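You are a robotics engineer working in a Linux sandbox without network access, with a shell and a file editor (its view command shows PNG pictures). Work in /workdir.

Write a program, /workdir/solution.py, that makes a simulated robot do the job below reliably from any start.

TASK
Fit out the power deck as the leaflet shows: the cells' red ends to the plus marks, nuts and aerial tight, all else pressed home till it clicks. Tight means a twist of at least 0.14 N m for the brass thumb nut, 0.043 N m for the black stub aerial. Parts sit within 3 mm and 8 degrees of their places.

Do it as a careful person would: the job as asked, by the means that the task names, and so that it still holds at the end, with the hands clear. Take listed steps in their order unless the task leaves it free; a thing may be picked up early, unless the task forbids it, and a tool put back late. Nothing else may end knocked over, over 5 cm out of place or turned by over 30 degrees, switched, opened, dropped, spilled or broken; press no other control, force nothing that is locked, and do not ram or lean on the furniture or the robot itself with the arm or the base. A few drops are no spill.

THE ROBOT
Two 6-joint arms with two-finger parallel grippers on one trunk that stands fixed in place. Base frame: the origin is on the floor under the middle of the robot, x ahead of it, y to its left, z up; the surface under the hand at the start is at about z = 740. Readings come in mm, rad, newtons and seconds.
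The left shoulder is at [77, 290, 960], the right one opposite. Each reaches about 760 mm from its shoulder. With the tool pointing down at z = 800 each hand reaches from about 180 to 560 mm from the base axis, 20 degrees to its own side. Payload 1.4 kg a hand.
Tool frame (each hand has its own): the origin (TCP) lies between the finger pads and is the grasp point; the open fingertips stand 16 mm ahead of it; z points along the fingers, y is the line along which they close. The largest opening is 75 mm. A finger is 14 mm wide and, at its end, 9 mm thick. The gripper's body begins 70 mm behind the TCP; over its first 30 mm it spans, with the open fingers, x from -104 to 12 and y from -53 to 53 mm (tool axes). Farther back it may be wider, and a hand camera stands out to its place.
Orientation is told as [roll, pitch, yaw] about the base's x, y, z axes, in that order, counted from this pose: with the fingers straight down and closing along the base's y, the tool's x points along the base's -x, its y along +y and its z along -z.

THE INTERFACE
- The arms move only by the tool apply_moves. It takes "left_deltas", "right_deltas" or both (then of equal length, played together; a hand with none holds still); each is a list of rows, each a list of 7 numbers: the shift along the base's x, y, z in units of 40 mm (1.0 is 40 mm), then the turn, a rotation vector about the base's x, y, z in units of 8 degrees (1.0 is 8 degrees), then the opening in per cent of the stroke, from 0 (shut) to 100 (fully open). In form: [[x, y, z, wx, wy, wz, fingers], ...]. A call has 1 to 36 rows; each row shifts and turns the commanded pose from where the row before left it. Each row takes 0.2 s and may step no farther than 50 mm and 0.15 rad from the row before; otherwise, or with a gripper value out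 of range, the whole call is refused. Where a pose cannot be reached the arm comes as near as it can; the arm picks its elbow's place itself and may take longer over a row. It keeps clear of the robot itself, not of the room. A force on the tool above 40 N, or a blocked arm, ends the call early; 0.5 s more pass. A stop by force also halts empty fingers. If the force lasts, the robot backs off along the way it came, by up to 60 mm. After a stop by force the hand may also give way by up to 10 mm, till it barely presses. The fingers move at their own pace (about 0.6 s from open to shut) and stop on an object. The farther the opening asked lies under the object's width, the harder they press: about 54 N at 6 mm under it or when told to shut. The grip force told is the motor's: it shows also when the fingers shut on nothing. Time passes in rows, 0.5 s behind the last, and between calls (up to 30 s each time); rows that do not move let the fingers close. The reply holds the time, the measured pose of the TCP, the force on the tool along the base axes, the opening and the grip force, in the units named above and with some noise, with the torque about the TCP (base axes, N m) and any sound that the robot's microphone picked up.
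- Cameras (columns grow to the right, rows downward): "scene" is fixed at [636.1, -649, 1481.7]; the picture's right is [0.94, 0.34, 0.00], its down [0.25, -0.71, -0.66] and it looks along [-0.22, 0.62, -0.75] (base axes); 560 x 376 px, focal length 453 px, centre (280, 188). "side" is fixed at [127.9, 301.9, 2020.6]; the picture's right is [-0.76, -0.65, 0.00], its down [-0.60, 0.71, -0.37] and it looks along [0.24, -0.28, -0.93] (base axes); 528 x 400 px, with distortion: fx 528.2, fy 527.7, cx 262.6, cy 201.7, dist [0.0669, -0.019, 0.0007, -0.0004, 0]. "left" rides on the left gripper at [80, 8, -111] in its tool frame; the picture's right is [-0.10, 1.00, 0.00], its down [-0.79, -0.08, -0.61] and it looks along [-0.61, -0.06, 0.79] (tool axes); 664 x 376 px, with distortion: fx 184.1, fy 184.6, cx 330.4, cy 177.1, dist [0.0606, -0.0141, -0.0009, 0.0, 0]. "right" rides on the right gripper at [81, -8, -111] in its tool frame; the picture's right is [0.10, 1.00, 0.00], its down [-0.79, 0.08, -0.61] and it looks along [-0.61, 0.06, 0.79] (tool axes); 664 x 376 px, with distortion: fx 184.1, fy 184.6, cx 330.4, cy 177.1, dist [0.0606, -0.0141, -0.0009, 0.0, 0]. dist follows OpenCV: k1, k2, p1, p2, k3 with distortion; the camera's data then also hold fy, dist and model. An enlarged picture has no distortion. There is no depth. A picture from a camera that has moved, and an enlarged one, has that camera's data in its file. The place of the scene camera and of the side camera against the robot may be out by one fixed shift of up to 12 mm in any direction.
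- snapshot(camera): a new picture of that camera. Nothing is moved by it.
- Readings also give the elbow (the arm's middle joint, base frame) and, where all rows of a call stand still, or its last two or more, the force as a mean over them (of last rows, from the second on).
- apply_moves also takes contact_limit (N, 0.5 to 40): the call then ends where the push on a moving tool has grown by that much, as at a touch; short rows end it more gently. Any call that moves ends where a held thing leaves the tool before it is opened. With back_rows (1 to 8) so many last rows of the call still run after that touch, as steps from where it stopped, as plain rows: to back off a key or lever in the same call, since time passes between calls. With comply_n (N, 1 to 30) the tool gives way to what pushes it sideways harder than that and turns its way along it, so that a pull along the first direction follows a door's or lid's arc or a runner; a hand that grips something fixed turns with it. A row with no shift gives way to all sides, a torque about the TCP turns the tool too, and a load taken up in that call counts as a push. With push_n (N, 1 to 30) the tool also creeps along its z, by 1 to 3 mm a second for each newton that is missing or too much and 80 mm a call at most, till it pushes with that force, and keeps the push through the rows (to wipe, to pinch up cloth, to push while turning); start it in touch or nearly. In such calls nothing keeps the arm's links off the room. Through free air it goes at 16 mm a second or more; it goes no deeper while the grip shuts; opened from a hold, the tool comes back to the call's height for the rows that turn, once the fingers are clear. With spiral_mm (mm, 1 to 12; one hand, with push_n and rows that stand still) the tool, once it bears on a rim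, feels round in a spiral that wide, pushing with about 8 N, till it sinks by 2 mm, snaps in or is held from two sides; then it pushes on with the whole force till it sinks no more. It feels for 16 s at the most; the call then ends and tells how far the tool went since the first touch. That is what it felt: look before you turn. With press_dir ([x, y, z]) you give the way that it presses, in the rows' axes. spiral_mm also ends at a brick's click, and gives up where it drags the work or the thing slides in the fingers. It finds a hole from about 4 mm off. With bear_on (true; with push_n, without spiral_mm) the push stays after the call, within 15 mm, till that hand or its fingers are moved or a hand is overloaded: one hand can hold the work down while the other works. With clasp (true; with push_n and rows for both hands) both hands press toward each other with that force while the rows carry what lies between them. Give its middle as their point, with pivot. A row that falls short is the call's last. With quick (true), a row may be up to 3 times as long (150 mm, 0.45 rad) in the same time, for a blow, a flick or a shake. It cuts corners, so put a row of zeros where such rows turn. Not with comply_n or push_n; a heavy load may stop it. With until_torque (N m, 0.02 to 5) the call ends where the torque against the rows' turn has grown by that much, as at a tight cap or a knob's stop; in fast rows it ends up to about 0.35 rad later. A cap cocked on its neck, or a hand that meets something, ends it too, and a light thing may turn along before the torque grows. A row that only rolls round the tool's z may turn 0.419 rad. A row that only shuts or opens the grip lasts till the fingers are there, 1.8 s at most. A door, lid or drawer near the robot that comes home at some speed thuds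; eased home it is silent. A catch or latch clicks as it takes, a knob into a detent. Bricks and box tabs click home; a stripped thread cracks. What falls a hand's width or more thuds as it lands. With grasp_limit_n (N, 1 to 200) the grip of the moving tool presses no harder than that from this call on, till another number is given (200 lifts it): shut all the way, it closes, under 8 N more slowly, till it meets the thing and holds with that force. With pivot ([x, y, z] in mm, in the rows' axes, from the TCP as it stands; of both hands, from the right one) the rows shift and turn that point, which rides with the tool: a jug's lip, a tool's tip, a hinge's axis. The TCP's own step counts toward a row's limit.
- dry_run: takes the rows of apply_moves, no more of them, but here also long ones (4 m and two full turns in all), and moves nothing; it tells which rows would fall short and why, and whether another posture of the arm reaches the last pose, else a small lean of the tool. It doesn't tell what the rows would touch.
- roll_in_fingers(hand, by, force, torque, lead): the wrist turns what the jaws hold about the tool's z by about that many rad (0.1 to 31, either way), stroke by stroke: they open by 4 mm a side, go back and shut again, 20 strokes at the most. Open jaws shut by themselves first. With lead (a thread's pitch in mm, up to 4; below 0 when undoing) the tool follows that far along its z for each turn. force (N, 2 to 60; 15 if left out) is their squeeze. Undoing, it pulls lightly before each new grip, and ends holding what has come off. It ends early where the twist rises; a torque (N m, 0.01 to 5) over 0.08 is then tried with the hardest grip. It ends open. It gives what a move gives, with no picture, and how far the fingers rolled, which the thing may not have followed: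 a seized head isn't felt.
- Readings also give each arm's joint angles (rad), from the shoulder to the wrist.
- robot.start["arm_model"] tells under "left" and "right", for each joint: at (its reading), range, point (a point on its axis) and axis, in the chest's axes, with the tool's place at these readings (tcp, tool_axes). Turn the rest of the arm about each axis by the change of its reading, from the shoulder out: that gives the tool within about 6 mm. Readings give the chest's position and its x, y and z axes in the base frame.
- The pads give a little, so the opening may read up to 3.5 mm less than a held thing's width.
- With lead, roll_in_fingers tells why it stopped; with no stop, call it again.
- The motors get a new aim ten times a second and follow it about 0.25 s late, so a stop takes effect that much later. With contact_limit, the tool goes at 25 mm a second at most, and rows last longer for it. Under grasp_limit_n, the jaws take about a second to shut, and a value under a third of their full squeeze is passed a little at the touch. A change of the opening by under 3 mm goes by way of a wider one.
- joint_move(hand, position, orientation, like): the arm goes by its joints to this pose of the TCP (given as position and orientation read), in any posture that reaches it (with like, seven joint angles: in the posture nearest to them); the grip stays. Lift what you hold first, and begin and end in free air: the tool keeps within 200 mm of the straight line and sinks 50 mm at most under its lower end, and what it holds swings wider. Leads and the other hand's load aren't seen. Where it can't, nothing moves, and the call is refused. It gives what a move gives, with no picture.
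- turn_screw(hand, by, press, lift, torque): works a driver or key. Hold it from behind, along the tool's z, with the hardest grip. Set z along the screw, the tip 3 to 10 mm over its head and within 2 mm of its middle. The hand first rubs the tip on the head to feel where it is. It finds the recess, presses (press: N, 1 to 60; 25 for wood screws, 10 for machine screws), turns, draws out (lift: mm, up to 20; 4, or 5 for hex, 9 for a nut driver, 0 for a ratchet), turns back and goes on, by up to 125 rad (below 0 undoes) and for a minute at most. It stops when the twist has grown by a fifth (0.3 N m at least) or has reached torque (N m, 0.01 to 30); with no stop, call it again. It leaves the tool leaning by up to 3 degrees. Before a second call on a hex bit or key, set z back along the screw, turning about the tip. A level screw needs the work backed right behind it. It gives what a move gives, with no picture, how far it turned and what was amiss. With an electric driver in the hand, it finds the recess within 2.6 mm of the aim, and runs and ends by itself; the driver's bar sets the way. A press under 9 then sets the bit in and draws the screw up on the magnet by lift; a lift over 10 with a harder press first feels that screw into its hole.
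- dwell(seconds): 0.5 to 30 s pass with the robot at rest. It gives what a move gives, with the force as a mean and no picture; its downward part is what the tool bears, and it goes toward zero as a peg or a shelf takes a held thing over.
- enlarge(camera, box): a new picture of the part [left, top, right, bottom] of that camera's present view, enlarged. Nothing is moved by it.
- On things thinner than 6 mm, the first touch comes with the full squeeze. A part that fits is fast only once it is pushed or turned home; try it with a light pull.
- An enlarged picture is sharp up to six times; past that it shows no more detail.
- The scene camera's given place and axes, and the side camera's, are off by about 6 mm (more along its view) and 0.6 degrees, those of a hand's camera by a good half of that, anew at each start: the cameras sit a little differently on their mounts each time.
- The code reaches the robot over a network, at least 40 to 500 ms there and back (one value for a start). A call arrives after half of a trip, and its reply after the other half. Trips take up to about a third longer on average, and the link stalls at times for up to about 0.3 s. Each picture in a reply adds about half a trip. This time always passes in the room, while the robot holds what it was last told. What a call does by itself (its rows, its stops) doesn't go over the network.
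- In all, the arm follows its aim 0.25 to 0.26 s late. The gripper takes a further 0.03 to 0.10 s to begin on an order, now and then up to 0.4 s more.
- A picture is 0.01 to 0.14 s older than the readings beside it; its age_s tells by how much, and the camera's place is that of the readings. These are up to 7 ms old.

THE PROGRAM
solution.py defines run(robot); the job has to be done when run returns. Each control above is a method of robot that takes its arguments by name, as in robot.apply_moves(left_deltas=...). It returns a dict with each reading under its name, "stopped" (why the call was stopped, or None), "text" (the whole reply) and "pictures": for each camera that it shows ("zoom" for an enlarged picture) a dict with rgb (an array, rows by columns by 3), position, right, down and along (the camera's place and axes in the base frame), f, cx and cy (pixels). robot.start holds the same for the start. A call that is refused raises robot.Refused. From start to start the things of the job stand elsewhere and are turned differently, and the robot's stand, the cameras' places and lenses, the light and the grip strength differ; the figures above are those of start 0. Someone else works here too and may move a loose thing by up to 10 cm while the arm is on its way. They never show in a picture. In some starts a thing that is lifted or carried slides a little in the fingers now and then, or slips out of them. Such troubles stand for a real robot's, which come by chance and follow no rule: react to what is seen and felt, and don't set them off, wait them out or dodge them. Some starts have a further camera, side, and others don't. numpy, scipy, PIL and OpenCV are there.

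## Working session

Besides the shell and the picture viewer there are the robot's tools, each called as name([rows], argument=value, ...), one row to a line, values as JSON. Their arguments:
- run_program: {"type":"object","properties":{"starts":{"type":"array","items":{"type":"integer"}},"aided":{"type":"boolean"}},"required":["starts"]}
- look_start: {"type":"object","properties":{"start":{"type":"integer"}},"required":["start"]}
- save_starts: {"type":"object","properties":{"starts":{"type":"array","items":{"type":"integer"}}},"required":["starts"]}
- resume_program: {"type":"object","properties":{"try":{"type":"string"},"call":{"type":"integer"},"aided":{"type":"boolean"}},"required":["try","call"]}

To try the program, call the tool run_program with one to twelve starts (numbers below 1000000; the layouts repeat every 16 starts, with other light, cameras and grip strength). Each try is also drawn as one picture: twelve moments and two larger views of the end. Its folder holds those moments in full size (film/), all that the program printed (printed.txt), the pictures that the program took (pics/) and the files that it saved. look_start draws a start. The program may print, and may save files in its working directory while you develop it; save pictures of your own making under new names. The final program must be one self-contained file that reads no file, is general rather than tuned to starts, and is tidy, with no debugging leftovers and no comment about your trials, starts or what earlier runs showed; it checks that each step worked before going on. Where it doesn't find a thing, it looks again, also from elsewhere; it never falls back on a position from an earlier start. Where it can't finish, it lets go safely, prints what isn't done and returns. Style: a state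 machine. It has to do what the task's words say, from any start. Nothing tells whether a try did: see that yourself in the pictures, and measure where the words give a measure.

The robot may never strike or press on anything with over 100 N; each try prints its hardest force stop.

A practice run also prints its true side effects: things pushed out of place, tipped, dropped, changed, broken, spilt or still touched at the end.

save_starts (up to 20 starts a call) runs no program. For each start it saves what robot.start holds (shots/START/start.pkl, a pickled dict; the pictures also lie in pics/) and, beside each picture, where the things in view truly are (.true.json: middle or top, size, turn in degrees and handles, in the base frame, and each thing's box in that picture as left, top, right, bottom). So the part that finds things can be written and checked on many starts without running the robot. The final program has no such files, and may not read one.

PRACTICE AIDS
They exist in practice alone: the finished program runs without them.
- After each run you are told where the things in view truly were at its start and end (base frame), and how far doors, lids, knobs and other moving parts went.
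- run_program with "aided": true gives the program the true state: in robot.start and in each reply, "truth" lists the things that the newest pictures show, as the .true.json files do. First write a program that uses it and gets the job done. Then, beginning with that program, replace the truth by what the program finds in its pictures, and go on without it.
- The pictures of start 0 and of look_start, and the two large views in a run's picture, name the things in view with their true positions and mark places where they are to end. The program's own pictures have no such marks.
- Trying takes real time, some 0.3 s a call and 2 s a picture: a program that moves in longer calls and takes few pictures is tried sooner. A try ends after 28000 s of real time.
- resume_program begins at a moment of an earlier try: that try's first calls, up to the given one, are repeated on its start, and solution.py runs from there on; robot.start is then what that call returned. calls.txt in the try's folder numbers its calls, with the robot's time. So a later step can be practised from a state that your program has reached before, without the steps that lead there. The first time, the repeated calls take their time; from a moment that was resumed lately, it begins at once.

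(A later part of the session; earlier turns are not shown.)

```bash
cd /workdir && cat src/f_arm.py src/b_kin.py
```

```text
# ---------------------------------------------------------------------------
# The arms. The motors' readings are some degrees off, so each arm learns its
# own errors from its pictures of the deck; all other code uses true poses.
# ---------------------------------------------------------------------------

class ArmModel:
    """Where the tool and its camera truly are at given joint readings."""

    FOOT, OFFSET, SAG, PLAY, MOUNT = slice(0, 6), slice(6, 12), slice(12, 16), slice(16, 22), slice(22, 28)
    SPREAD = np.r_[25, 25, 12, 1 * DEG, 1 * DEG, 3 * DEG, [2 * DEG] * 6, [1.5 * DEG] * 4,
                   [0.08 * DEG] * 6, 3, 3, 6, [0.35 * DEG] * 3]

    def __init__(self, kinematics, told_mount):
        self.kinematics, self.told_mount = kinematics, told_mount
        self.errors = np.zeros(len(self.SPREAD))
        self.covariance = np.diag(self.SPREAD ** 2)
        self.sightings, self.barred = [], []

    @property
    def foot(self):
        at = pose(self.kinematics.points[0])
        return at @ twist(self.errors[self.FOOT]) @ inv(at)

    @property
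    def mount(self):
        """The camera's pose in the tool's frame."""
        return self.told_mount @ twist(self.errors[self.MOUNT])

    def loads(self, q):
        """About what torque the arm's own weight puts on joints 2 to 5."""
        tool, points, axes = self.kinematics.frames(q)
        weights = np.array([1, 1, 0.6, 1]) / 1000
        middles = np.array([(points[1] + points[2]) / 2, (points[2] + points[3]) / 2, points[4], apply(tool, [0, 0, -100])])
        levers = np.array([weights[j - 1:] @ (middles[j - 1:] - points[j]) for j in range(1, 5)])
        return axes[1:5, 1] * levers[:, 0] - axes[1:5, 0] * levers[:, 1]

    def bend(self, q, sense):
        return self.errors[self.OFFSET] + self.errors[self.PLAY] * sense + np.r_[0, self.errors[self.SAG] * self.loads(q), 0]

    def tool(self, q, sense):
        return self.foot @ self.kinematics.forward(q + self.bend(q, sense))

    def joints(self, tool, sense):
        """The readings at which the tool is truly at this pose; None if it is out of reach."""
        true = self.kinematics.inverse(inv(self.foot) @ tool)
        return None if true is None else true - self.bend(true - self.bend(true, sense), sense)

    def margin(self, tool):
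        """How far the nearest joint is from its end at this pose; negative if the arm cannot or could not get there."""
        told = inv(self.foot) @ tool
        true = self.kinematics.inverse(told)
        if true is None or any(norm(tool[:3, 3] - other[:3, 3]) < 20 and apart(tool, other) < 25 for other in self.barred):
            return -1.0
        x, y, z = apply(told, gripper(20).corners).T
        x, y, shoulder = x - self.kinematics.foot[0], np.abs(y), abs(self.kinematics.foot[1])
        if (((x < 105) & (z < 885) & (y < 420)) | ((x < 60) & (y < shoulder + 30)) | (np.hypot(x, y - shoulder) < 70)).any():
            return -1.0
        return self.kinematics.margin(true - self.errors[self.OFFSET])

    def predict(self, q, sense, where):
        """A thing's pose in the camera's frame and its derivative by the errors; q is None for the tool's own fingers."""
        slopes = np.zeros((6, len(self.SPREAD)))
        if q is None:
            seen = inv(self.mount) @ where
        else:
            tool, points, axes = self.kinematics.frames(q + self.bend(q, sense))
            camera = self.foot @ tool @ self.mount
            seen, points, axes = inv(camera) @ where, apply(self.foot, points), axes @ self.foot[:3, :3].T
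            joints = np.vstack([np.cross(axes, where[:3, 3] - points).T, axes.T])
            slopes[:, self.FOOT] = motion_at(where[:3, 3] - points[0])
            slopes[:, self.OFFSET], slopes[:, self.PLAY] = joints, joints * sense
            slopes[:, self.SAG] = joints[:, 1:5] * self.loads(q)
            slopes = np.kron(np.eye(2), camera[:3, :3].T) @ slopes
        slopes[:, self.MOUNT] = motion_at(seen[:3, 3])
        return seen, -slopes

    def learn(self, q, sense, where, seen, covariance):
        """Take in that a thing at `where` showed at `seen`, and solve for the errors again."""
        self.sightings.append((q, sense, where, seen, np.linalg.inv(covariance)))
        for width in (1e4, 100, 15) if len(self.sightings) < 12 else (15,):
            information, pull = np.diag(self.SPREAD ** -2), -self.errors / self.SPREAD ** 2
            for q, sense, where, seen, weight in self.sightings:
                expected, slopes = self.predict(q, sense, where)
                miss = difference(expected, seen)
                weighted = slopes.T @ weight / (1 + miss @ weight @ miss / width)
                information, pull = information + weighted @ slopes, pull + weighted @ miss
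            self.covariance = np.linalg.inv(information)
            self.errors = self.errors + self.covariance @ pull


class Trouble(Exception):
    """An arm did not get where it was sent, or a hand lost what it held."""


class Ear:
    """Keeps count of the clicks of parts going home and the pops of parts coming loose, and notes where the last pop was."""

    def __init__(self):
        self.clicks = self.pops = self.last_click = 0
        self.popped_at = None

    def hear(self, sounds, place):
        for sound in sounds.split(', '):
            if sound in ('snap', 'click'):
                self.last_click = self.clicks = self.clicks + 1
            elif sound == 'pop':
                self.last_click, self.pops, self.popped_at = 0, self.pops + 1, place


class Hand:
    """One arm with its gripper and camera.

    `aim` is the commanded pose, `sense` the side of its play that each joint lies on, and `drift` what the last
    picture showed of an error that the model does not explain.
    """

    STROKE = 75.0
    STIFFNESS = 2.2        # newtons for each mm that the commanded pose lies beyond a touch
    WRIST_STIFFNESS = 10   # N m for each rad
    GIVE = 0.16            # mm for each newton that the arm bends unseen by its motors

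    def __init__(self, robot, side, ear):
        self.robot, self.side, self.ear = robot, side, ear
        self.kinematics = Kinematics(robot.start, side)
        self.lens = robot.start['pictures'][side]
        self.q, self.sense, self.drift = np.array(robot.start[side + '_joint angles'])[JOINTS], np.zeros(6), np.zeros(3)
        self.opening, self.balance, self.held = self.STROKE, np.ones(3), None
        self.note(robot.start)
        self.aim = self.reading
        self.model = ArmModel(self.kinematics, inv(self.reading) @ Picture(self.lens).told)

    def note(self, reply, corners=()):
        """Take in a reply; `corners` are joint readings that the arm has passed on its way."""
        self.time, self.gap, self.squeeze = reply['t'], reply[self.side + '_finger_gap'], reply[self.side + '_grip_force']
        self.force = np.array(reply.get(self.side + '_mean force', reply[self.side + '_contact_force']))
        self.torque = np.array(reply[self.side + '_wrist_torque'])
        self.reading = tool_pose(reply[self.side + '_position'], reply[self.side + '_orientation'])
        self.ear.hear(reply.get('heard', ''), self.reading[:3, 3])
        now = self.kinematics.inverse(self.reading)
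        for q in (*corners, np.array(reply[self.side + '_joint angles'])[JOINTS] if now is None else now):
            self.q, self.sense = q, np.clip(self.sense + (q - self.q) / (0.1 * DEG), -1, 1)

    @property
    def bent(self):
        """The shift by which the arm gives way as it presses down."""
        return -DOWN * self.GIVE * max(0.0, self.force[2] - 1.5)

    @property
    def tool(self):
        return shifted(self.model.tool(self.q, self.sense), self.drift + self.bent)

    @property
    def camera(self):
        return self.tool @ self.model.mount

    @property
    def lag(self):
        """The shift and turn by which the commanded pose lies beyond the readings."""
        return (difference(self.reading, self.aim).reshape(2, 3) @ self.model.foot[:3, :3].T).ravel()

    @property
    def commanded(self):
        """Where the tool would be if nothing held it back."""
        return moved(shifted(self.tool, -self.bent), self.lag)

    @property
    def twist(self):
        """The torque with which the last joint turns clockwise, reckoned from how far it stays behind."""
        return self.WRIST_STIFFNESS * self.kinematics.axes[5, 2] * (self.q[5] - self.kinematics.inverse(self.aim)[5])

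    @property
    def deck_sightings(self):
        return sum(q is not None for q, *_ in self.model.sightings)

    @property
    def home(self):
        """A pose out of the way of the work and of the other arm."""
        side = np.sign(self.kinematics.foot[1])
        return self.model.foot @ pose(self.kinematics.foot + [175, side * 130, 1000], rot_z(side * 0.5) @ TOOL_DOWN)

    def play(self, steps, corners=(), **options):
        """Send steps of the commanded pose, in mm and rad along the axes of the readings."""
        percent = float(np.clip(100 * self.opening / self.STROKE, 0, 100))
        for first in range(0, len(steps), 36):
            batch = steps[first:first + 36]
            rows = [[*(step[:3] / 40).tolist(), *(step[3:] / (8 * DEG)).tolist(), percent] for step in batch]
            reply = self.robot.apply_moves(**{self.side + '_deltas': rows}, **options)
            self.note(reply, [q for row, q in corners if first <= row < first + 36])
            self.aim = functools.reduce(moved, batch, self.aim)
            why = reply['stopped'] or next((key for key in reply if 'out of reach' in key), '')
            if why or 'heard' in reply: log('   said', why[:90], reply.get('heard', ''))  # dev
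            if why:
                self.aim = self.reading
            if self.held and self.gap < self.held.width - 5:
                raise Trouble('a part slipped out of the fingers')
            if why and (self.held or 'left the tool' not in why):
                raise Trouble(why)
            if why:
                break

    def joints(self, tool):
        q = self.model.joints(shifted(tool, -self.drift), self.sense)
        if q is None:
            raise Trouble('a pose is out of reach')
        return q

    def follow(self, joints, corners=(), **options):
        """Play a path given as joint readings, from where the arm is."""
        poses, steps = [self.aim] + [self.kinematics.forward(q) for q in joints], []
        for step in (difference(a, b) for a, b in zip(poses, poses[1:])):
            parts = math.ceil(max(norm(step[:3]) / 49, norm(step[3:]) / 0.148, 0.1))
            steps += [step / parts] * parts
        self.play(steps, corners, **options)

    def line(self, target, pace=10.0, **options):
        """Move straight to a pose, by about `pace` mm a row, easing in and out."""
        start = self.commanded
        way, bend = difference(start, target), np.abs(self.joints(target) - self.joints(start))[:4].max()
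        rows = math.ceil(1.2 * max(norm(way[:3]), 100 * norm(way[3:]), 220 * bend, 0.1) / pace)
        self.follow([self.joints(moved(start, way * share)) for share in eased(rows)], **options)

    def path(self, targets):
        """Joint readings, row by row, that lead through these poses and ease in and out at each; and the corners."""
        path, corners = [self.q], []
        for target in targets:
            start, end = path[-1], self.joints(target)
            rows = math.ceil(1.5 * max(self.kinematics.length(start, end), np.abs(end - start)[:3].max() / 0.16)) + 1
            corners.append((len(path) - 1, start))
            path += [start + (end - start) * share for share in eased(rows)]
        return path[1:], corners

    def swing(self, *targets):
        """Move through free air, by the joints."""
        self.drift = np.zeros(3)
        self.follow(*self.path(targets))
        lag, miss = difference(self.aim, self.reading), difference(self.tool, targets[-1])
        if norm(miss[:3]) > 15 or norm(miss[3:]) > 5 * DEG:
            self.aim = self.reading
            raise Trouble('the arm fell short')
        self.aim = moved(self.aim, 0.2 * lag)

    def shift(self, by, **options):
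        """Shift the commanded pose, whatever the arm has done so far."""
        self.line(shifted(self.commanded, by), **options)

    def settle(self, target, within=0.5):
        """Move straight to a pose, and make up for what the joints' friction leaves undone."""
        self.line(target)
        for _ in range(2):
            miss = difference(self.tool, target)[:3]
            if norm(miss[:2]) < within and abs(miss[2]) < 2:
                break
            self.shift(0.5 * miss)

    def advance(self, target, way=DOWN, step=3.0):
        """Go along a line to a pose in short steps, or till the tool meets something. Tells whether it met something."""
        free = np.clip(self.force[2], 1, 3)
        for _ in range(40):
            before = self.tool
            miss = difference(before, target)[:3]
            ahead = miss @ way
            if ahead < 0.6:
                break
            stride = min(step, ahead)
            self.shift(way * stride + 0.4 * (miss - ahead * way))
            held_back = self.lag[:3] @ way > 2.6 and difference(before, self.tool)[:3] @ way < 0.5 * stride + 0.1
            if held_back or self.force[2] > free + 2.8:
                return True
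        return False

    def bear(self, force):
        """Lean straight down, on what the tool touches, with about so many newtons."""
        for _ in range(3):
            if abs(force - self.force[2]) > 1.3:
                self.shift(DOWN * np.clip((force - self.force[2]) / self.STIFFNESS, -10, 3))

    def press(self, most):
        """Push down ever harder, up to so many newtons or till something clicks."""
        clicks = self.ear.clicks
        for _ in range(20):
            if self.ear.clicks > clicks or self.force[2] > most:
                break
            self.shift(DOWN * 2.2)
            log('    push', self.tool[2, 3] - DECK_Z, self.force, self.lag[:3], self.gap)  # dev

    def grip(self, opening, squeeze=200):
        self.opening = opening
        self.play([np.zeros(6)], grasp_limit_n=squeeze)

    def look(self, point, width):
        """An enlarged picture from this hand's camera, centred on a point and about so many mm wide there."""
        lens = self.lens
        matrix = np.array([[lens['f'], 0, lens['cx']], [0, lens.get('fy', lens['f']), lens['cy']], [0, 0, 1]])
        seen = apply(inv(self.camera), [point])
        middle = cv2.projectPoints(seen, np.zeros(3), np.zeros(3), matrix, np.array(lens.get('dist', [0.0] * 5)))[0].ravel()
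        size = np.array(lens['rgb'].shape[1::-1])
        half = size / np.clip(size[0] / lens['f'] * norm(seen) / width, 1.2, 6) / 2
        middle = np.clip(middle, half, size - half)
        reply = self.robot.enlarge(camera=self.side, box=[*(middle - half).tolist(), *(middle + half).tolist()])
        return Picture(reply['pictures']['zoom'], self.balance)

    def blockers(self):
        """What of the hand itself is in its camera's way."""
        return [(hand_in_view(round(self.gap)), inv(self.model.mount), 1.0)]

    def bulk(self):
        """The shape of the hand with what it holds, in the tool's frame."""
        shape = gripper(round(max(self.gap, self.opening)))
        return Shape(shape.solids + [self.held.kind.bounds.placed(self.held.pose)], 50) if self.held else shape

    def sight(self, picture, shape, where, blockers=(), on_tool=False):
        """Match a shape whose true pose is known, and learn the arm's errors from it. Tells whether it matched."""
        q, common = (None, ([0.15, 0.3, 1.0], 0.5)) if on_tool else (self.q, (0.25, 0.08))
        where = where if on_tool else shifted(where, -self.bent)
        guess, slopes = self.model.predict(q, self.sense, where)
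        covariance = slopes @ self.model.covariance @ slopes.T + np.linalg.inv(spread(guess, 0.7, 0.2))
        fit = locate(picture, shape, guess, covariance, blockers, good=0.7)
        log('sight', self, fit, guess)  # dev
        if fit.score < (0.55 if apart(guess, fit.pose) < 4 else 0.68) or fit.count < (60 if on_tool else 150):
            return False
        drift = np.diag([0.0 if on_tool else 0.6 ** 2] * 3 + [0] * 3)
        doubt = fit.doubt(*common) + drift
        self.model.learn(q, self.sense, where, fit.pose, doubt)
        miss = difference(self.model.predict(q, self.sense, where)[0], fit.pose)
        self.drift = -self.camera[:3, :3] @ (drift @ np.linalg.solve(doubt, miss))[:3]
        return True


# ---------------------------------------------------------------------------
# Arm kinematics
# ---------------------------------------------------------------------------

JOINTS = [0, 1, 3, 4, 5, 6]
UPRIGHT = np.array([0, 0, 90, 90, 90, 0]) * DEG


class Kinematics:
    """Forward and inverse kinematics of one arm, from the robot's own arm model."""

    def __init__(self, start, side):
        model = start['arm_model'][side]
        chest = pose(start['chest position'])
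        at = np.array(model['at'])[JOINTS]
        self.limits = np.array(model['range'])[JOINTS]
        self.points, self.axes = [], []
        link = chest
        for point, axis, turn in zip(np.array(model['point'])[JOINTS], np.array(model['axis'])[JOINTS], UPRIGHT - at):
            self.points.append(apply(link, point))
            self.axes.append(np.round(link[:3, :3] @ unit(axis)))
            link = link @ turned_about(point, rot(unit(axis) * turn))
        self.points, self.axes = np.array(self.points), np.array(self.axes)
        self.tcp = pose(apply(link, model['tcp']), TOOL_DOWN)
        self.foot = np.r_[self.points[0, :2], 0.0]
        wrist = np.r_[self.points[5, :2], self.points[4, 2]]
        self.wrist_in_tool = apply(inv(self.tcp), wrist)
        self.wrist_drop = self.points[3, 2] - wrist[2]

    def frames(self, q):
        """The tool's pose, and each joint's point and axis, at joint angles q."""
        link, points, axes = np.eye(4), [], []
        for point, axis, turn in zip(self.points, self.axes, q - UPRIGHT):
            points.append(apply(link, point))
            axes.append(link[:3, :3] @ axis)
            link = link @ turned_about(point, rot(axis * turn))
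        return link @ self.tcp, np.array(points), np.array(axes)

    def forward(self, q):
        return self.frames(q)[0]

    def inverse(self, tool):
        """Joint angles for a tool pose, or None where the wrist is too far out."""
        wrist = apply(tool, self.wrist_in_tool) - self.foot
        azimuth = math.atan2(wrist[1], wrist[0])
        turn = rot_z(-azimuth) @ tool[:3, :3] @ TOOL_DOWN
        pitch = math.atan2(turn[0, 2], turn[2, 2])
        lean = -math.asin(np.clip(turn[1, 2], -1, 1))
        roll = math.atan2(turn[1, 0], turn[1, 1])
        shoulder, elbow, knuckle = ((p - self.foot)[[0, 2]] for p in self.points[1:4])
        reach = np.array([norm(wrist[:2]) + self.wrist_drop * math.sin(pitch),
                          wrist[2] + self.wrist_drop * math.cos(pitch)]) - shoulder
        upper, fore = elbow - shoulder, knuckle - elbow
        a, b, c = norm(upper), norm(fore), norm(reach)
        if not abs(a - b) + 20 < c < a + b - 0.5:
            return None
        rise = math.atan2(reach[1], reach[0])
        q2 = math.atan2(upper[1], upper[0]) - rise - math.acos((a * a + c * c - b * b) / (2 * a * c))
        q23 = math.atan2(fore[1], fore[0]) - rise + math.acos((b * b + c * c - a * a) / (2 * b * c))
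        return UPRIGHT + [azimuth * self.axes[0, 2], q2, q23 - q2, pitch - q23,
                          lean * self.axes[4, 0], roll * self.axes[5, 2]]

    def margin(self, q):
        """How far the nearest joint is from its end; the elbow must also stay bent."""
        room = np.minimum(q - self.limits[:, 0], self.limits[:, 1] - q)
        return float(min(room.min(), q[2] - 0.36))

    def length(self, start, end):
        """How many rows at full pace the way by the joints takes."""
        poses = [self.forward(start + (end - start) * share) for share in np.linspace(0, 1, 7)]
        steps = np.array([difference(a, b) for a, b in zip(poses, poses[1:])])
        return 6 * max(np.linalg.norm(steps[:, :3], axis=1).max() / 42, np.linalg.norm(steps[:, 3:], axis=1).max() / 0.13)
```

```bash
cd /workdir && cat src/g_find.py src/h_bench.py src/i_move.py
```

```text
# ---------------------------------------------------------------------------
# Finding things
# ---------------------------------------------------------------------------

SURE = 0.55
ON_TABLE = np.linalg.inv(spread(np.eye(4), [4, 4, 3], [2.5, 2.5, 8]))


class Thing:
    """Something on the bench: its pose, the covariance of that, and how well it matched when last seen."""

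    def __init__(self, kind, where, covariance=ON_TABLE, quality=1.0):
        self.kind, self.pose, self.covariance, self.quality = kind, where, covariance, quality
        self.examined = False

    @property
    def middle(self):
        return apply(self.pose, self.kind.middle)

    def near(self, other, margin=0.0):
        return norm(other.middle - self.middle) < other.kind.radius + self.kind.radius + margin

    def settled(self):
        """The thing set level, if it is all but level in one of its postures."""
        up = self.pose[2, :3]
        rest = max((posture.rest[2, :3] for posture in self.kind.postures), key=lambda other: other @ up)
        if rest @ up < math.cos(6 * DEG) and self.kind is not CELL:
            return self
        turn = rot(np.cross(rest, up))
        turn = self.pose[:3, :3] @ (turn @ rot(np.cross(rest, turn.T @ up)))
        return Thing(self.kind, pose(self.middle - turn @ self.kind.middle, turn), self.covariance, self.quality)

    def flipped(self):
        """The thing turned end for end where it lies."""
        return Thing(self.kind, turned_about(self.middle, rot_z(math.pi)) @ self.pose, self.covariance, self.quality)

    def blocker(self, camera, margin=0.5):
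        return self.kind.shape, inv(camera) @ self.pose, margin


class Load(Thing):
    """A part between the fingers, with its pose in the tool's frame; `gauged` once a touch has shown its depth."""

    def __init__(self, kind, where, width):
        super().__init__(kind, where)
        self.width, self.gauged = width, False

    @property
    def tilt(self):
        """The angle between the fingers and the way in which the part goes in."""
        return math.acos(np.clip(-self.pose[2, 2], -1, 1))

    def update(self, seen, camera):
        """Take in a sighting. A gauged part keeps its depth, unless it has slid."""
        sight, change = unit(seen[:3, 3] - camera[:3, 3]), seen[:3, 3] - self.pose[:3, 3]
        self.gauged = self.gauged and norm(np.cross(sight, change)) < 1.5
        self.pose = shifted(seen, -sight * (change @ sight) * self.gauged)


class Match:
    """A thing fitted to a view near where it was thought to be; with `search`, anywhere that its covariance allows."""

    def __init__(self, view, thing, blockers=(), search=False):
        shape, picture, axes = thing.kind.shape, view.picture, np.kron(np.eye(2), view.camera[:3, :3])
        blockers = view.blockers + list(blockers)
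        guess, covariance = inv(view.camera) @ thing.pose, axes.T @ thing.covariance @ axes
        information = np.linalg.inv(covariance)
        self.fit = fit = (locate(picture, shape, guess, covariance, blockers) if search else
                          Fit(picture, shape, guess, guess, information, blockers, (8, 5, 3), 300))
        self.thing = Thing(thing.kind, view.camera @ fit.pose, thing.covariance, 0.0)
        self.agreement = self.likeness = 0.0
        if fit.count < 30:
            return
        self.thing.covariance = axes @ np.linalg.inv(np.linalg.inv(fit.doubt(0.4, 0.5)) + information) @ axes.T
        surface, solids = shape.surface_from(inv(fit.pose)[:3, 3], 150)
        pixels, shown = picture.pixels(apply(fit.pose, surface)), view.at(view.free, apply(self.thing.pose, surface))
        colours = view.cues.likeness(shape.colours[solids], picture.sample(pixels[None])[0])
        self.agreement = fit.score ** 1.5 * min(1, 0.2 + colours[shown].sum() / max(shown.sum(), 1))
        self.inside, self.around = view.masks(shape, fit.pose)
        if len(self.around):
            solid = min(1.0, 1.35 - view.table.flat[self.inside].mean())
            self.likeness = self.agreement * picture.contains(pixels, 14).mean() * shown.mean() ** 0.5 * solid
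            rim = picture.soft.reshape(-1, 3)[self.around]
            unlike = view.cues.likeness(np.unique(shape.colours)[:, None], rim).max(0) < 0.5
            self.stands_out = 0.7 * unlike * (self.likeness > 0.8)

    def rate(self, explained):
        """The quality of the match: a thing also has to end where its shape does."""
        if self.likeness:
            ends = np.maximum(explained.flat[self.around], self.stands_out).mean()
            self.thing.quality = self.likeness * min(1.0, ends + 0.05) ** 2
        return self.thing.quality


class View:
    """A picture of the bench from a known place, with masks of what is free to see and of the bare table."""

    def __init__(self, picture, camera, deck, blockers, hidden):
        self.picture, self.camera, self.blockers, self.free = picture, camera, blockers, ~hidden
        self.cues = Cues(picture, 2, 16, hidden)
        red, green, blue = np.moveaxis(cv2.medianBlur(picture.rgb.clip(0, 255).astype(np.uint8), 7).astype(np.float32), 2, 0)
        light = red + green + blue + 1
        warmth, plain = (red - blue) / light, np.abs(green / light - 0.33) < 0.04
        table_or_mat = plain & (((warmth > 0.08) & (warmth < 0.28)) | ((warmth < -0.13) & (warmth > -0.28)))
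        light /= np.median(light[table_or_mat]) if table_or_mat.mean() > 0.02 else 350
        pixels = np.mgrid[:picture.size[1], :picture.size[0]][::-1].transpose(1, 2, 0)
        in_front = apply(inv(deck), ground(picture, camera, pixels))[..., 1] < 220
        bare = (table_or_mat & (light > 0.45)) | (plain & (np.abs(warmth) < 0.13) & (light > 1.05) & in_front)
        _, labels, sizes, _ = cv2.connectedComponentsWithStats(bare.astype(np.uint8), connectivity=4)
        self.bare = bare & (sizes[labels, cv2.CC_STAT_AREA] > 2500)
        self.table, self.explained = self.bare & table_or_mat, self.bare | hidden

    def at(self, mask, points, border=0):
        """A mask's values where these points show; false outside the picture."""
        pixels = np.round(self.picture.pixels(apply(inv(self.camera), points))).astype(int)
        x, y = np.moveaxis(np.clip(pixels, 0, self.picture.size - 1), -1, 0)
        return self.picture.contains(pixels, border) & mask[y, x]

    def masks(self, shape, where):
        """The pixels of a shape and those of a narrow band round it, as flat indices."""
        inside = self.picture.covered([(shape, where, 0)]).astype(np.uint8)
        inner, outer = (cv2.dilate(inside, np.ones((2 * round(mm * self.picture.f / where[2, 3]) + 1,) * 2)) for mm in (2, 5))
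        return np.flatnonzero(inside), np.flatnonzero(outer > inner)

    def explain(self, thing):
        self.explained |= self.picture.covered([thing.blocker(self.camera, 2.5)])

    def candidates(self, postures):
        """Rough matches of (kind, posture) pairs wherever the picture shows something not yet explained."""
        picture, found = self.picture, []
        step = self.cues.shrink * (2 * self.cues.reach + 1)
        busy = cv2.blur((~self.explained).astype(np.float32), (step + 10, step + 10))
        for pixel in np.mgrid[step // 2:picture.size[0]:step, step // 3:picture.size[1]:step].reshape(2, -1).T:
            if busy[pixel[1], pixel[0]] < 0.01 or norm(ground(picture, self.camera, pixel) - self.camera[:3, 3]) > 800:
                continue
            for kind, posture in postures:
                score, where = posture.match(self.cues, self.camera, pixel)
                if score > 0.13:
                    found.append(Thing(kind, where, ON_TABLE, score))
        kept = []
        for thing in sorted(found, key=lambda thing: -thing.quality):
            rivals = [other for other in kept if norm(other.middle - thing.middle) < 0.8 * other.kind.radius]
            if not any(other.kind is thing.kind or other.quality > 3.5 * thing.quality for other in rivals):
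                _, around = self.masks(thing.kind.shape, inv(self.camera) @ thing.pose)
                if len(around) and self.explained.flat[around].mean() > (0.1 if thing.quality > 0.35 else 0.45):
                    kept.append(thing)
        return kept

    def find(self, postures):
        """The things that the picture shows, each pixel going to the best match."""
        matches, found = [Match(self, thing) for thing in self.candidates(postures)], []
        taken = np.zeros(self.free.size, bool)
        while matches:
            best = max(matches, key=lambda match: match.rate(self.explained))
            if best.thing.quality < 0.3:
                break
            found.append(best.thing)
            if best.thing.quality > 0.5:
                self.explain(best.thing)
            taken[best.inside] |= best.thing.kind is not STAND
            matches = [m for m in matches if m is not best and m.likeness and taken[m.inside].mean() < 0.4]
        return found


# ---------------------------------------------------------------------------
# What is known of the bench
# ---------------------------------------------------------------------------

class Obstacles:
    """Points on the things that are known, and on top of whatever may stand where the table was not seen."""

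    def __init__(self, known, unknown):
        self.known = known
        self.clouds = [np.ascontiguousarray(cloud[np.argsort(cloud[:, 2])].T) for cloud in (known, unknown)]

    def clearance(self, shape, where, within=16):
        """How far a shape keeps from the known and from the unknown."""
        corners, into, distances = apply(where, shape.corners), inv(where), []
        low, high = corners.min(0) - within, corners.max(0) + within
        for cloud in self.clouds:
            x, y, _ = cloud = cloud[:, np.searchsorted(cloud[2], low[2]):]
            near = cloud[:, (x > low[0]) & (x < high[0]) & (y > low[1]) & (y < high[1])].T
            distances.append(shape.distance(apply(into, near)).min(initial=within) if len(near) else within)
        return np.array(distances)


class Bench:
    """The deck with what is fitted to it, the loose things round it, and a map of how high all else may stand."""

    STEP, MIDDLE = 5.0, np.array([124, 72])

    def __init__(self, deck):
        self.deck, self.assembly, self.fitted, self.things, self.doubted = deck, DECK.shape, {}, [], []
        x, y = (np.indices((248, 196)) - self.MIDDLE[:, None, None]) * self.STEP
        self.places = apply(deck, np.stack([x, y, np.full_like(x, TABLE_Z - DECK_Z)], -1))
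        self.ceiling = np.where(y > 200, 400.0, np.where(np.abs(x) > 330, 120.0, 70.0))
        self.seen = (np.abs(x) < 136) & (np.abs(y) < 62)
        self.ceiling[self.seen] = 0

    def goal(self, seat):
        return self.deck @ self.fitted.get(seat.on, np.eye(4)) @ seat.pose

    def beside(self, seat):
        """The shift from a seat to a free spot as high."""
        return self.deck[:3, :3] @ seat.beside

    def set_fitted(self, seat, where):
        """Note the pose of the part in a seat, or None for an empty one."""
        self.fitted.pop(seat, None)
        if where is not None:
            self.fitted[seat] = inv(self.deck) @ where
        parts = [solid.placed(place) for other, place in self.fitted.items() for solid in other.kind.shape.solids]
        self.assembly = Shape(DECK.shape.solids + parts)

    def loose_count(self, kind):
        return sum(seat.kind is kind and seat not in self.fitted for seat in SEATS) if kind in KINDS else 1

    def loose(self, kind):
        """The best sightings of a kind, as many as there can be."""
        return sorted((t for t in self.things if t.kind is kind), key=lambda t: -t.quality)[:self.loose_count(kind)]

    def obstacles(self, without=None):
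        known = [apply(self.deck, self.assembly.cloud)]
        known += [apply(t.pose, t.kind.shape.cloud) for t in self.things if t is not without]
        unknown = ndimage.binary_opening(self.ceiling > 0, np.ones((3, 3)))
        heights = np.minimum(self.ceiling, 2.5 * self.STEP * ndimage.distance_transform_edt(unknown))
        sparse = (np.indices(heights.shape) % 2 == 0).all(0)
        tops = (self.places + heights[..., None] * [0, 0, 1])[unknown & (sparse | (heights < 60))]
        return Obstacles(np.vstack(known), tops)

    def rest(self, thing, eye):
        """Slide a thing along the line of sight to where it rests: on the table, the cells' stand or the deck."""
        low = thing.kind.lowest(thing.pose) - TABLE_Z
        ray = (thing.middle - eye) / (thing.middle - eye)[2]
        thing.pose = shifted(thing.pose, ray * (10 * (thing.kind is BOARD and low > 5) - low))
        supports = [(self.assembly, self.deck)] + [(STAND_BASE, stand.pose) for stand in self.loose(STAND) if stand is not thing]
        for _ in range(45 * (thing.kind is not STAND)):
            points = apply(thing.pose, thing.kind.shape.cloud[::3])
            if all(shape.distance(apply(inv(where), points)).min() > -1.2 for shape, where in supports):
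                break
            thing.pose = shifted(thing.pose, ray)

    def view(self, hand, point, width, deck_hides=True):
        """A picture from a hand's camera, placed by the deck if enough of that shows."""
        picture, blockers = hand.look(point, width), hand.blockers()
        held = [hand.held.blocker(hand.model.mount, 3)] if hand.held else []
        hand.sight(picture, self.assembly, self.deck, blockers + held)
        hidden, deck = picture.covered(blockers), inv(hand.camera) @ self.deck
        if deck_hides:
            hidden |= picture.covered([(self.assembly, deck, 1.0)]) & ~strange(picture, self.assembly, deck)
            blockers += [(self.assembly, deck, -0.3)]
        return View(picture, hand.camera, self.deck, blockers, hidden)

    def measure_board(self, hand):
        """Measure where the board has come to lie, since it has some play on its studs."""
        board = Thing(BOARD, self.deck @ self.fitted[BOARD_SEAT])
        picture = hand.look(board.middle, 210)
        nuts = [Thing(NUT, self.goal(seat)).blocker(hand.camera) for seat in self.fitted if seat.kind is NUT]
        blockers = hand.blockers() + nuts
        if hand.sight(picture, DECK.shape, self.deck, blockers + [board.blocker(hand.camera, 1.5)]):
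            guess = inv(hand.camera) @ board.pose
            fit = Fit(picture, BOARD.shape, guess, guess, spread(guess, 1, [0.2, 0.2, 0.7]), blockers, (10, 6, 4, 3))
            where = at_height(hand.camera @ fit.pose, hand.camera, board.pose[2, 3])
            log('board', fit.score, fit.count, untwist(inv(self.goal(BOARD_SEAT)) @ hand.camera @ fit.pose) / [1, 1, 1, DEG, DEG, DEG], untwist(inv(self.goal(BOARD_SEAT)) @ where)[:2])  # dev
            if fit.score > 0.6 and apart(where, self.goal(BOARD_SEAT)) < 3:
                self.set_fitted(BOARD_SEAT, level(where, where[2, 3]))

    def raised(self, hand, point):
        """How much higher than it belongs a point of the deck shows."""
        picture, guess = hand.look(point, 110), inv(hand.camera) @ self.deck
        blockers = hand.blockers() + [hand.held.blocker(hand.model.mount, 3)]
        fit = locate(picture, self.assembly, guess, np.linalg.inv(spread(guess, [0.7, 0.7, 2], [2, 1.5, 0.3])), blockers)
        return apply(hand.camera @ fit.pose @ inv(self.deck), point)[2] - point[2]

    def observe(self, hand, point, postures):
        """Look at the bench round a point, and bring the list of things and the map up to date."""
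        view = self.view(hand, point, 430)
        for thing in self.loose(STAND):
            if thing.quality > SURE:
                view.explain(thing)
                postures = [(kind, posture) for kind, posture in postures if kind is not STAND]
        found, sought = view.find(postures), {kind for kind, _ in postures}
        for old in list(self.things):
            twins = [new for new in found if new.kind is old.kind and norm(new.middle - old.middle) < 8 + 0.5 * old.kind.radius]
            points = apply(old.pose, old.kind.shape.cloud[::8])
            in_full = view.at(view.free, points, 20).mean() > 0.9
            if twins and not in_full and twins[0].quality < old.quality:
                found.remove(twins[0])
            elif twins or view.at(view.bare, points).mean() > 0.6 or (in_full and old.kind in sought):
                self.things.remove(old)
        for thing in found:
            thing.examined = norm(thing.middle - point) < 30
            thing.quality *= 0.7 ** sum(other.kind is thing.kind and other.near(thing, -other.kind.radius) for other in self.doubted)
        self.things += found
        for thing in sorted(found, key=lambda thing: thing.kind is not STAND):
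            self.rest(thing, view.camera[:3, 3])
        for thing in self.things:
            if thing.kind is BOARD:
                view.explain(Thing(REST, shifted(thing.pose, [0, 0, -10])))
        clear = view.explained & view.free
        for height in (0, 10, 25, 50, 90, 150):
            self.ceiling = np.where(view.at(clear, self.places + [0, 0, height]), np.minimum(self.ceiling, height), self.ceiling)
        self.seen |= view.at(view.free, self.places, 30) | view.at(clear, self.places)
        log('observe', hand.side, apply(inv(self.deck), point), [(t.kind.name, round(float(t.quality), 2)) for t in found])  # dev


# ---------------------------------------------------------------------------
# Getting about: safe ways for a hand, and good places to look from
# ---------------------------------------------------------------------------

def lifted(hand, tool, rise, pull):
    """A pose raised and drawn in toward the arm's foot."""
    outward = np.r_[(tool[:3, 3] - hand.model.foot[:3, :3] @ hand.kinematics.foot)[:2], 0]
    return shifted(tool, [0, 0, rise] - unit(outward) * np.clip(norm(outward) - 330, 0, pull))


def room_at(hand, obstacles, shape, tool):
    """How far a hand keeps from everything, the table included."""
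    return min(*obstacles.clearance(shape, tool), apply(tool, shape.corners)[:, 2].min() - TABLE_Z)


def route(hand, obstacles, target):
    """The poses by way of which a hand best gets to a target."""
    start, shape, ways = hand.tool, hand.bulk(), []
    rooms = [room_at(hand, obstacles, shape, tool) for tool in (start, target)]
    for rise, pull, by_home in ((0, 0, 0), (45, 0, 0), (90, 0, 0), (60, 60, 0), (130, 130, 0), (60, 0, 1), (110, 110, 1)):
        ends = [lifted(hand, tool, max(0, min(rise, TABLE_Z + 90 + rise - tool[2, 3])), pull) for tool in (start, target)]
        way = [tool for tool, near in zip(ends, (start, target)) if norm(tool - near) > 5 and hand.model.margin(tool) > 0]
        way[len(way) // 2:len(way) // 2] = [hand.home] * by_home
        shortfall = 0.0
        for q in hand.path(way + [target])[0]:
            tool = hand.model.tool(q, hand.sense)
            away = [apart(tool, end) for end in (start, target)]
            wanted = min(15, *(room + 0.3 * distance - 1 for room, distance in zip(rooms, away)))
            shortfall += max(0, wanted - room_at(hand, obstacles, shape, tool)) + 20 * (hand.model.margin(tool) < 0 < min(away) - 30)
        ways.append((shortfall, way + [target]))
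        if shortfall == 0:
            break
    log('route', hand.side, [round(s) for s, _ in ways])  # dev
    return min(ways, key=lambda way: way[0])[1]


def viewpoint(hand, obstacles, point, slant=0.0):
    """The tool's pose for a good look down at a point, and a measure of how coarse that look is."""
    foot, mount, options = hand.kinematics.foot, hand.model.mount, []
    for back, side, height in itertools.product((-60, 0, 60, 120, 200, 300, 400), (0, -130, 130), (290, 370, 460)):
        outward = unit(np.r_[(point - foot)[:2], 0])
        eye = point - outward * back + np.cross([0, 0, side], outward) + [0, 0, height]
        facing = rot_z(math.atan2(*(eye - foot)[1::-1]))
        sight = (point - eye) @ facing
        tilt = np.clip(math.atan2(sight[0], -sight[2]) - 12 * DEG, -25 * DEG, 50 * DEG)
        turn = facing @ rot_y(-tilt) @ rot_z(slant) @ TOOL_DOWN
        if -10 * DEG < math.atan2(-(sight @ facing.T @ turn)[0], (sight @ facing.T @ turn)[2]) < 24 * DEG:
            options.append((norm(sight) ** 2 / height - 1.2 * slant * side, pose(eye - turn @ mount[:3, 3], turn)))
    for coarseness, tool in sorted(options, key=lambda option: option[0]):
        if hand.model.margin(tool) > 0.08 and room_at(hand, obstacles, gripper(12), tool) > 15:
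            return coarseness, tool
    return math.inf, None


def calibration_poses(hand, bench):
    """Safe and varied poses of the tool from which its camera has the deck in view."""
    chance, obstacles, poses = np.random.default_rng(0), bench.obstacles(), []
    corners = apply(bench.deck, [(x, y, 0) for x in (-90, 90) for y in (-40, 40)])
    body = hand.blockers()[0][0]
    for _ in range(6000):
        azimuth, radius, height, tilt, lean, roll = chance.uniform([-1.6, 200, 830, -0.2, -0.45, -1.8], [1.6, 560, 990, 0.8, 0.45, 1.8])
        tool = pose(hand.kinematics.foot, rot_z(azimuth)) @ pose([radius, 0, height], rot_y(-tilt) @ rot_x(lean) @ rot_z(roll) @ TOOL_DOWN)
        camera = tool @ hand.model.mount
        seen = apply(inv(camera), corners)
        eye = apply(inv(bench.deck), camera[:3, 3])
        if ((np.abs(seen[:, :2]) < seen[:, 2:] * [1.2, 0.8]).all() and norm(eye[:2]) < 1.2 * eye[2] and norm(eye) < 520
                and not body.hides(apply(inv(tool), corners), hand.model.mount[:3, 3], 4).any()
                and hand.model.margin(tool) > 0.15 and room_at(hand, obstacles, gripper(12), shifted(tool, [0, 0, -15])) > 15):
            poses.append(tool)
            if len(poses) == 120:
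                break
    return poses


def information_gain(hand, deck, tool):
    """How much a sighting of the deck from this pose would tell of the arm's errors."""
    seen, slopes = hand.model.predict(hand.joints(tool), np.zeros(6), deck)
    far = norm(seen[:3, 3]) / 300
    weight = spread(seen, [0.5 * far, 0.5 * far, 0.8 * far], [0.35 * far, 0.25 * far, 0.15 * far])
    return np.linalg.slogdet(np.eye(6) + weight @ slopes @ hand.model.covariance @ slopes.T)[1]
```

```bash
cd /workdir && cat src/j_plan.py
```

```text
# ---------------------------------------------------------------------------
# Planning: which hand takes a part, and how; and where it is put down on the way, if it must be
# ---------------------------------------------------------------------------

RELEASE_PLAY = 2.5
SLANTS = np.radians([(3.75 * k, lean) for k in range(-48, 48) for lean in ((0,) if k % 2 else (0, -8, 8, -15, 15))
                     if k % 2 == 0 or 8 < abs(k) < 16])


class Grasp:
    """The tool's pose in a part's frame as the fingers close, and once the part has settled between them."""

    def __init__(self, tool, held, width, opening, tilt, cost):
        self.tool, self.held, self.width, self.opening, self.tilt, self.cost = tool, held, width, opening, tilt, cost


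def place_pads(kind, pinch, turn, opening, up):
    """Where the tool, turned so, best lies on a pinch, and the cost of that."""
    axis, middle, size = pinch
    grid = np.insert(np.mgrid[-3:4, -3:4].reshape(2, -1).T / 7, axis, 0, axis=1) * size
    half = np.eye(3)[axis] * size / 2 * (kind is not CELL)
    faces = np.array([grid + half, grid - half]) @ turn
    offsets = np.array([(x, 0, z) for x in np.arange(-9, 9.1, 1.5) for z in np.arange(2, 20, 0.5)])
    x, _, z = np.moveaxis(faces + offsets[:, None, None], -1, 0)
    covered = (np.abs(x) < 7) & (z < 16)
    face = size.prod() / size[axis]
    share = np.minimum(1, covered.mean(2).min(1) * face / min(face, 120))
    off_middle = np.linalg.norm(covered.sum(1) @ grid[:, :2] / np.maximum(covered.sum((1, 2)), 1)[:, None], axis=1)
    places = middle - offsets @ turn.T
    tips = np.vstack([solid.rings.reshape(-1, 3) for solid in gripper(opening).solids[0:4:3]]) @ turn.T
    spare = places @ up + (tips @ up).min() - kind.lowest(pose(turn=np.array([up] * 3)))
    if turn[2, 2] < 0:
        spare = np.minimum(spare, places[:, 2] + tips[:, 2].min() - kind.floor)
    costs = 3 * (1 - share) ** 2 + 0.03 * off_middle ** 2 + 0.15 * np.maximum(0, 2.5 - spare) + 0.002 * (offsets[:, 0] ** 2 + 16 - offsets[:, 2])
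    costs[(spare < 0.7) | (share < 0.15)] = np.inf
    return places[costs.argmin()], costs.min()


@functools.lru_cache(None)
def grasps(kind, up):
    """The ways to grip a part whose own axes have `up` pointing away from the table."""
    up, found = unit(up), []
    for rank, pinch in enumerate(kind.pinches):
        axis, middle, size = pinch
        for sign, (tilt, lean) in itertools.product((1, -1), SLANTS):
            closing = sign * np.eye(3)[axis]
            square = rot(closing * tilt) @ np.c_[np.cross(closing, [0, 0, -1]), closing, [0, 0, -1]]
            turn = square @ rot_x(lean)
            if turn[:, 2] @ up > -0.5 or abs(turn[:, 1] @ up) > 0.4 or (lean and not kind.fold):
                continue
            for play, penalty in ((5.5, 0), (3, 0.5)):
                opening = round(size[axis] * math.cos(lean) + size[2] * abs(math.sin(lean)) + 2 * play)
                place, cost = place_pads(kind, pinch, turn, opening, up)
                tool = pose(place, turn)
                if cost < math.inf and gripper(opening).distance(apply(inv(tool), kind.shape.cloud[::2])).min() > 0.2:
                    held = pose(middle + square @ turn.T @ (place - middle), square)
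                    cost += penalty + 0.2 * rank + (lean / ((14 if kind is CELL else 8) * DEG)) ** 2
                    found.append(Grasp(tool, held, size[axis], opening, abs(tilt), cost))
    return sorted(found, key=lambda grasp: grasp.cost)


def grasps_at(kind, where):
    """Every (grasp, pose of the part) for a part that lies so; a round part may be thought of as turned."""
    poses = [where @ symmetry for symmetry in kind.symmetries[:12]] if not kind.fold else [where]
    return [(grasp, other) for other in poses for grasp in grasps(kind, tuple(np.round(other[2, :3] * 25).astype(int)))]


def hinge(tool):
    """The point of a fuse about which it turns between the pads, for this pose of the tool in its frame."""
    face = np.array([(x, 0, z) for x in np.linspace(-2.5, 2.5, 6) for z in np.linspace(7.9, 19.4, 12)])
    x, _, z = apply(inv(tool), face).T
    return np.average(face, axis=0, weights=((np.abs(x) < 7) & (z < 16)) + 1e-3) + [0, 0, 1]


def slant_of(tool):
    """By how much the fingers lean across a fuse: positive where they point to its +x."""
    return math.atan2(tool[0, 2], -tool[2, 2])


def pivoted(tool, by):
    """The tool's pose in a fuse's frame once that has turned so far toward the fingers' line."""
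    return turned_about(hinge(tool), rot_y(by * np.sign(slant_of(tool)))) @ tool


class Stroke:
    """A push of a fuse's blades against a wall. It leans by `lean` as they touch, and swings about their tips."""

    def __init__(self, wall, lean, tool):
        self.wall, self.lean = wall, lean
        self.angle = min(abs(slant_of(tool)), lean)
        facing = wall @ pose(turn=rot_z(0 if slant_of(tool) > 0 else math.pi))
        self.tools = [facing @ pose(turn=rot_y((lean - by) * np.sign(slant_of(tool)))) @ pivoted(tool, by)
                      for by in np.linspace(0, self.angle, 7)]
        self.after = pivoted(tool, self.angle)


class Move:
    """One hand takes a part, thought of as lying at `start`, and brings it to `goal`: a seat or a place on the table.

    A fuse may need a `stroke` on the way.
    """

    def __init__(self, cost, hand=None, grasp=None, start=None, goal=None, seat=None, stroke=None):
        self.cost, self.hand, self.grasp, self.start = cost, hand, grasp, start
        self.goal, self.seat, self.stroke = goal, seat, stroke


class Planner:
    """Weighs the ways to bring a thing to one of some seats.

    `mishaps` are (hand, tool pose) that did not work out. The open fingers keep `least_room` mm from what is known.
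    """

    STAGING = 3.0

    def __init__(self, bench, hands, thing, seats, mishaps, least_room=0.3):
        self.bench, self.hands, self.thing, self.kind, self.seats = bench, hands, thing, thing.kind, seats
        self.mishaps, self.least_room = mishaps, least_room
        self.obstacles, self.known_costs = bench.obstacles(without=thing), {}

    def cost(self, hand, tool, opening):
        """How awkward it is to have the tool at this pose."""
        key = hand, opening, np.round(tool * 50).astype(int).tobytes()
        if key not in self.known_costs:
            self.known_costs[key] = math.inf
            shape = gripper(opening)
            heights = apply(tool, shape.corners)[:, 2] - TABLE_Z
            body = heights[shape.corners[:, 2] < -20].min()
            margin = min(hand.model.margin(tool), 0.3) if body > 3 and heights.min() > -3 else -1
            if margin > 0.04 and hand.model.margin(shifted(tool, [0, 0, 35])) > 0.02:
                known, unknown = self.obstacles.clearance(shape, tool, 12)
                if known > self.least_room:
                    cost = 2 * max(0, 1 - margin / 0.25) ** 2 + 3 * max(0, 1 - known / 4) ** 2
                    cost += 3 * (1 - unknown / 12) ** 2 + 2 * max(0, 1 - body / 15) ** 2
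                    cost += sum(2.5 * math.exp(-apart(tool, other) / 40) for whose, other in self.mishaps if whose is hand)
                    self.known_costs[key] = cost
        return self.known_costs[key]

    def stroke(self, hand, tool):
        """The cost of standing up a fuse that is held so, and the best stroke to begin with."""
        best = math.inf, None
        for lean in np.radians([25, 15, 35, 45, 55]):
            model = Stroke(np.eye(4), lean, tool)
            extra = 1 + (lean / (55 * DEG)) ** 2 + 1.5 * (abs(slant_of(model.after)) / (25 * DEG)) ** 2
            for wall in WALLS:
                cost, wall = extra + 0.3 * (wall[2, 3] + 3), self.bench.deck @ wall
                for tool_there in model.tools[::3]:
                    cost += 0.5 * self.cost(hand, wall @ tool_there, 18) if cost < best[0] else 0
                if cost < best[0] and hand.model.margin(shifted(wall @ model.tools[-1], -12 * wall[:3, 0])) > 0.02:
                    best = cost, Stroke(wall, lean, tool)
        return best

    def entering(self, hand, held, width):
        """The best move that seats a part held so."""
        tilt, opening, best = math.acos(np.clip(-held[2, 2], -1, 1)), round(width + 2 * RELEASE_PLAY), Move(math.inf)
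        if tilt < (25 if self.kind in FUSES else 60 if self.kind.fold else 7) * DEG:
            for seat, symmetry in itertools.product(self.seats, self.kind.symmetries):
                goal = self.bench.goal(seat) @ symmetry
                cost = (tilt / (25 * DEG)) ** 2 + self.cost(hand, goal @ held, opening) + self.strain(hand, goal @ held, seat)
                if cost < best.cost:
                    best = Move(cost, goal=goal, seat=seat)
        return best

    def seating(self, hand, grasp):
        """The best move that seats a part held so, with a stroke on the way if that is better."""
        best = self.entering(hand, grasp.held, grasp.width)
        if self.kind in FUSES and 8 * DEG < grasp.tilt < 95 * DEG:
            upright = self.entering(hand, pivoted(grasp.held, abs(slant_of(grasp.held))), grasp.width)
            if upright.cost + 1 < best.cost:
                cost, upright.stroke = self.stroke(hand, grasp.held)
                upright.cost += cost
                upright.cost += BIAS(grasp)  # dev
                best = min(best, upright, key=lambda move: move.cost)
        return best

    def strain(self, hand, tool, seat):
        """A part that is screwed on wants the wrist near the middle of its range, and room to turn it."""
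        if not self.kind.thread:
            return 0.0
        if min(hand.model.margin(shifted(tool, by)) for by in (0, self.bench.beside(seat) + [0, 0, 30])) < 0.02:
            return math.inf
        cramped = sum(hand.model.margin(tool @ pose(turn=rot_z(roll))) < 0.1 for roll in (-1.5, -0.8, 0.8, 1.5))
        return 0.3 * hand.model.joints(tool, np.zeros(6))[5] ** 2 + 0.6 * cramped

    def picks(self):
        """Every way to take up the part, cheapest first."""
        moves = [Move(grasp.cost + self.cost(hand, start @ grasp.tool, grasp.opening), hand, grasp, start)
                 for grasp, start in grasps_at(self.kind, self.thing.pose) for hand in self.hands]
        return sorted((move for move in moves if move.cost < math.inf), key=lambda move: move.cost)

    def direct(self, picks):
        best = Move(math.inf)
        for pick in picks:
            if pick.cost >= best.cost:
                break
            end = self.seating(pick.hand, pick.grasp)
            if pick.cost + end.cost < best.cost:
                best = Move(pick.cost + end.cost, pick.hand, pick.grasp, pick.start, end.goal, end.seat, end.stroke)
        return best

    def free_spots(self):
        """Poses on the table, spread round the deck, where there is room to put the part down; and how cramped each is."""
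        bench = self.bench
        taken = bench.ceiling > 0
        cells = np.round(apply(inv(bench.deck), self.obstacles.known)[:, :2] / bench.STEP).astype(int) + bench.MIDDLE
        taken[tuple(np.clip(cells, 0, np.array(taken.shape) - 1).T)] = True
        room = ndimage.distance_transform_edt(~ndimage.binary_closing(ndimage.binary_opening(taken, np.ones((2, 2))))) * bench.STEP
        room -= norm(np.ptp(apply(self.thing.pose, self.kind.shape.corners), axis=0)[:2]) / 2
        worth = np.minimum(room, 40) - 0.08 * np.linalg.norm(bench.places - bench.deck[:3, 3], axis=2)
        worth[(room < 6) | (bench.places[..., 0] < 230)] = -np.inf
        spots = []
        while len(spots) < 14 and worth.max() > -np.inf:
            best = np.unravel_index(worth.argmax(), worth.shape)
            spots.append((bench.places[best], max(0, 1 - room[best] / 25)))
            worth[np.linalg.norm(bench.places - bench.places[best], axis=2) < 55] = -np.inf
        return [(pose(spot, rot_z(k * math.pi / 6)), cramped) for spot, cramped in spots for k in range(12)]

    def putting(self, pick, goal):
        """The cost of putting the part down so."""
        tool = goal @ pick.grasp.held
        if tool[2, 2] > -0.45 or apply(tool, gripper(20).corners)[:, 2].min() < TABLE_Z + 0.3:
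            return math.inf
        return self.cost(pick.hand, tool, round(pick.grasp.width + 2 * RELEASE_PLAY) + 2)

    def staged(self, picks, posture, onward, limit=math.inf):
        """The first move of the best plan that puts the part down in a posture and grips it anew at an `onward` cost."""
        best, firsts = Move(limit), {}
        for pick in picks:
            if (posture.rest @ pick.grasp.held)[2, 2] < -0.45:
                firsts.setdefault((pick.hand, np.round(pick.grasp.held[:3, :3], 2).tobytes()), pick)
        seconds = [(grasp.cost + onward(hand, grasp), hand, grasp, start)
                   for grasp, start in grasps_at(self.kind, posture.rest) if firsts and grasp.cost < 3.5 for hand in self.hands]
        seconds = sorted((second for second in seconds if second[0] < math.inf), key=lambda second: second[0])[:60]
        for place, cramped in self.free_spots if seconds else ():
            base, then = self.STAGING + cramped, math.inf
            for cost, hand, grasp, start in seconds:
                if cost >= then or base + picks[0].cost + cost >= best.cost:
                    break
                then = min(then, cost + self.cost(hand, place @ start @ grasp.tool, grasp.opening))
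            for pick in firsts.values():
                if base + then + pick.cost >= best.cost:
                    break
                cost = base + then + pick.cost + self.putting(pick, place @ posture.rest)
                if cost < best.cost:
                    best = Move(cost, pick.hand, pick.grasp, pick.start, place @ posture.rest)
        return best

    def first_move(self, picks, reluctance=0.0):
        """The first move of the best plan, or None; `reluctance` counts against putting the part down."""
        moves = [self.direct(picks)]
        if picks and moves[0].cost > picks[0].cost + self.STAGING + reluctance:
            moves.append(self.staged(picks, self.kind.at_rest, lambda *way: self.seating(*way).cost, moves[0].cost - reluctance))
        if not any(move.hand for move in moves):
            # A part that lies on its back is first laid on its side.
            moves = [self.staged(picks, posture, lambda _, grasp: (grasp.tilt / (40 * DEG)) ** 8)
                     for posture in self.kind.postures if self.thing.pose[2, 2] + 0.3 < posture.rest[2, 2] < 0.9]
        return min((move for move in moves if move.hand), key=lambda move: move.cost, default=None)

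    def riddance(self, picks):
        """A move that only puts the part down somewhere free, as near to one of its postures as can be; or None."""
        best = Move(math.inf)
        for pick in picks[:10]:
            hanging = self.kind.posture(TOOL_DOWN @ pick.grasp.held[:3, :3].T)
            for rank, posture in enumerate([*self.kind.postures, hanging]):
                for place, cramped in self.free_spots:
                    cost = pick.cost + cramped + 3 * min(rank, 1) + 3 * (posture is hanging)
                    cost += self.putting(pick, place @ posture.rest) if cost < best.cost else 0
                    if cost < best.cost:
                        best = Move(cost, pick.hand, pick.grasp, pick.start, place @ posture.rest)
        return best if best.hand else None
```

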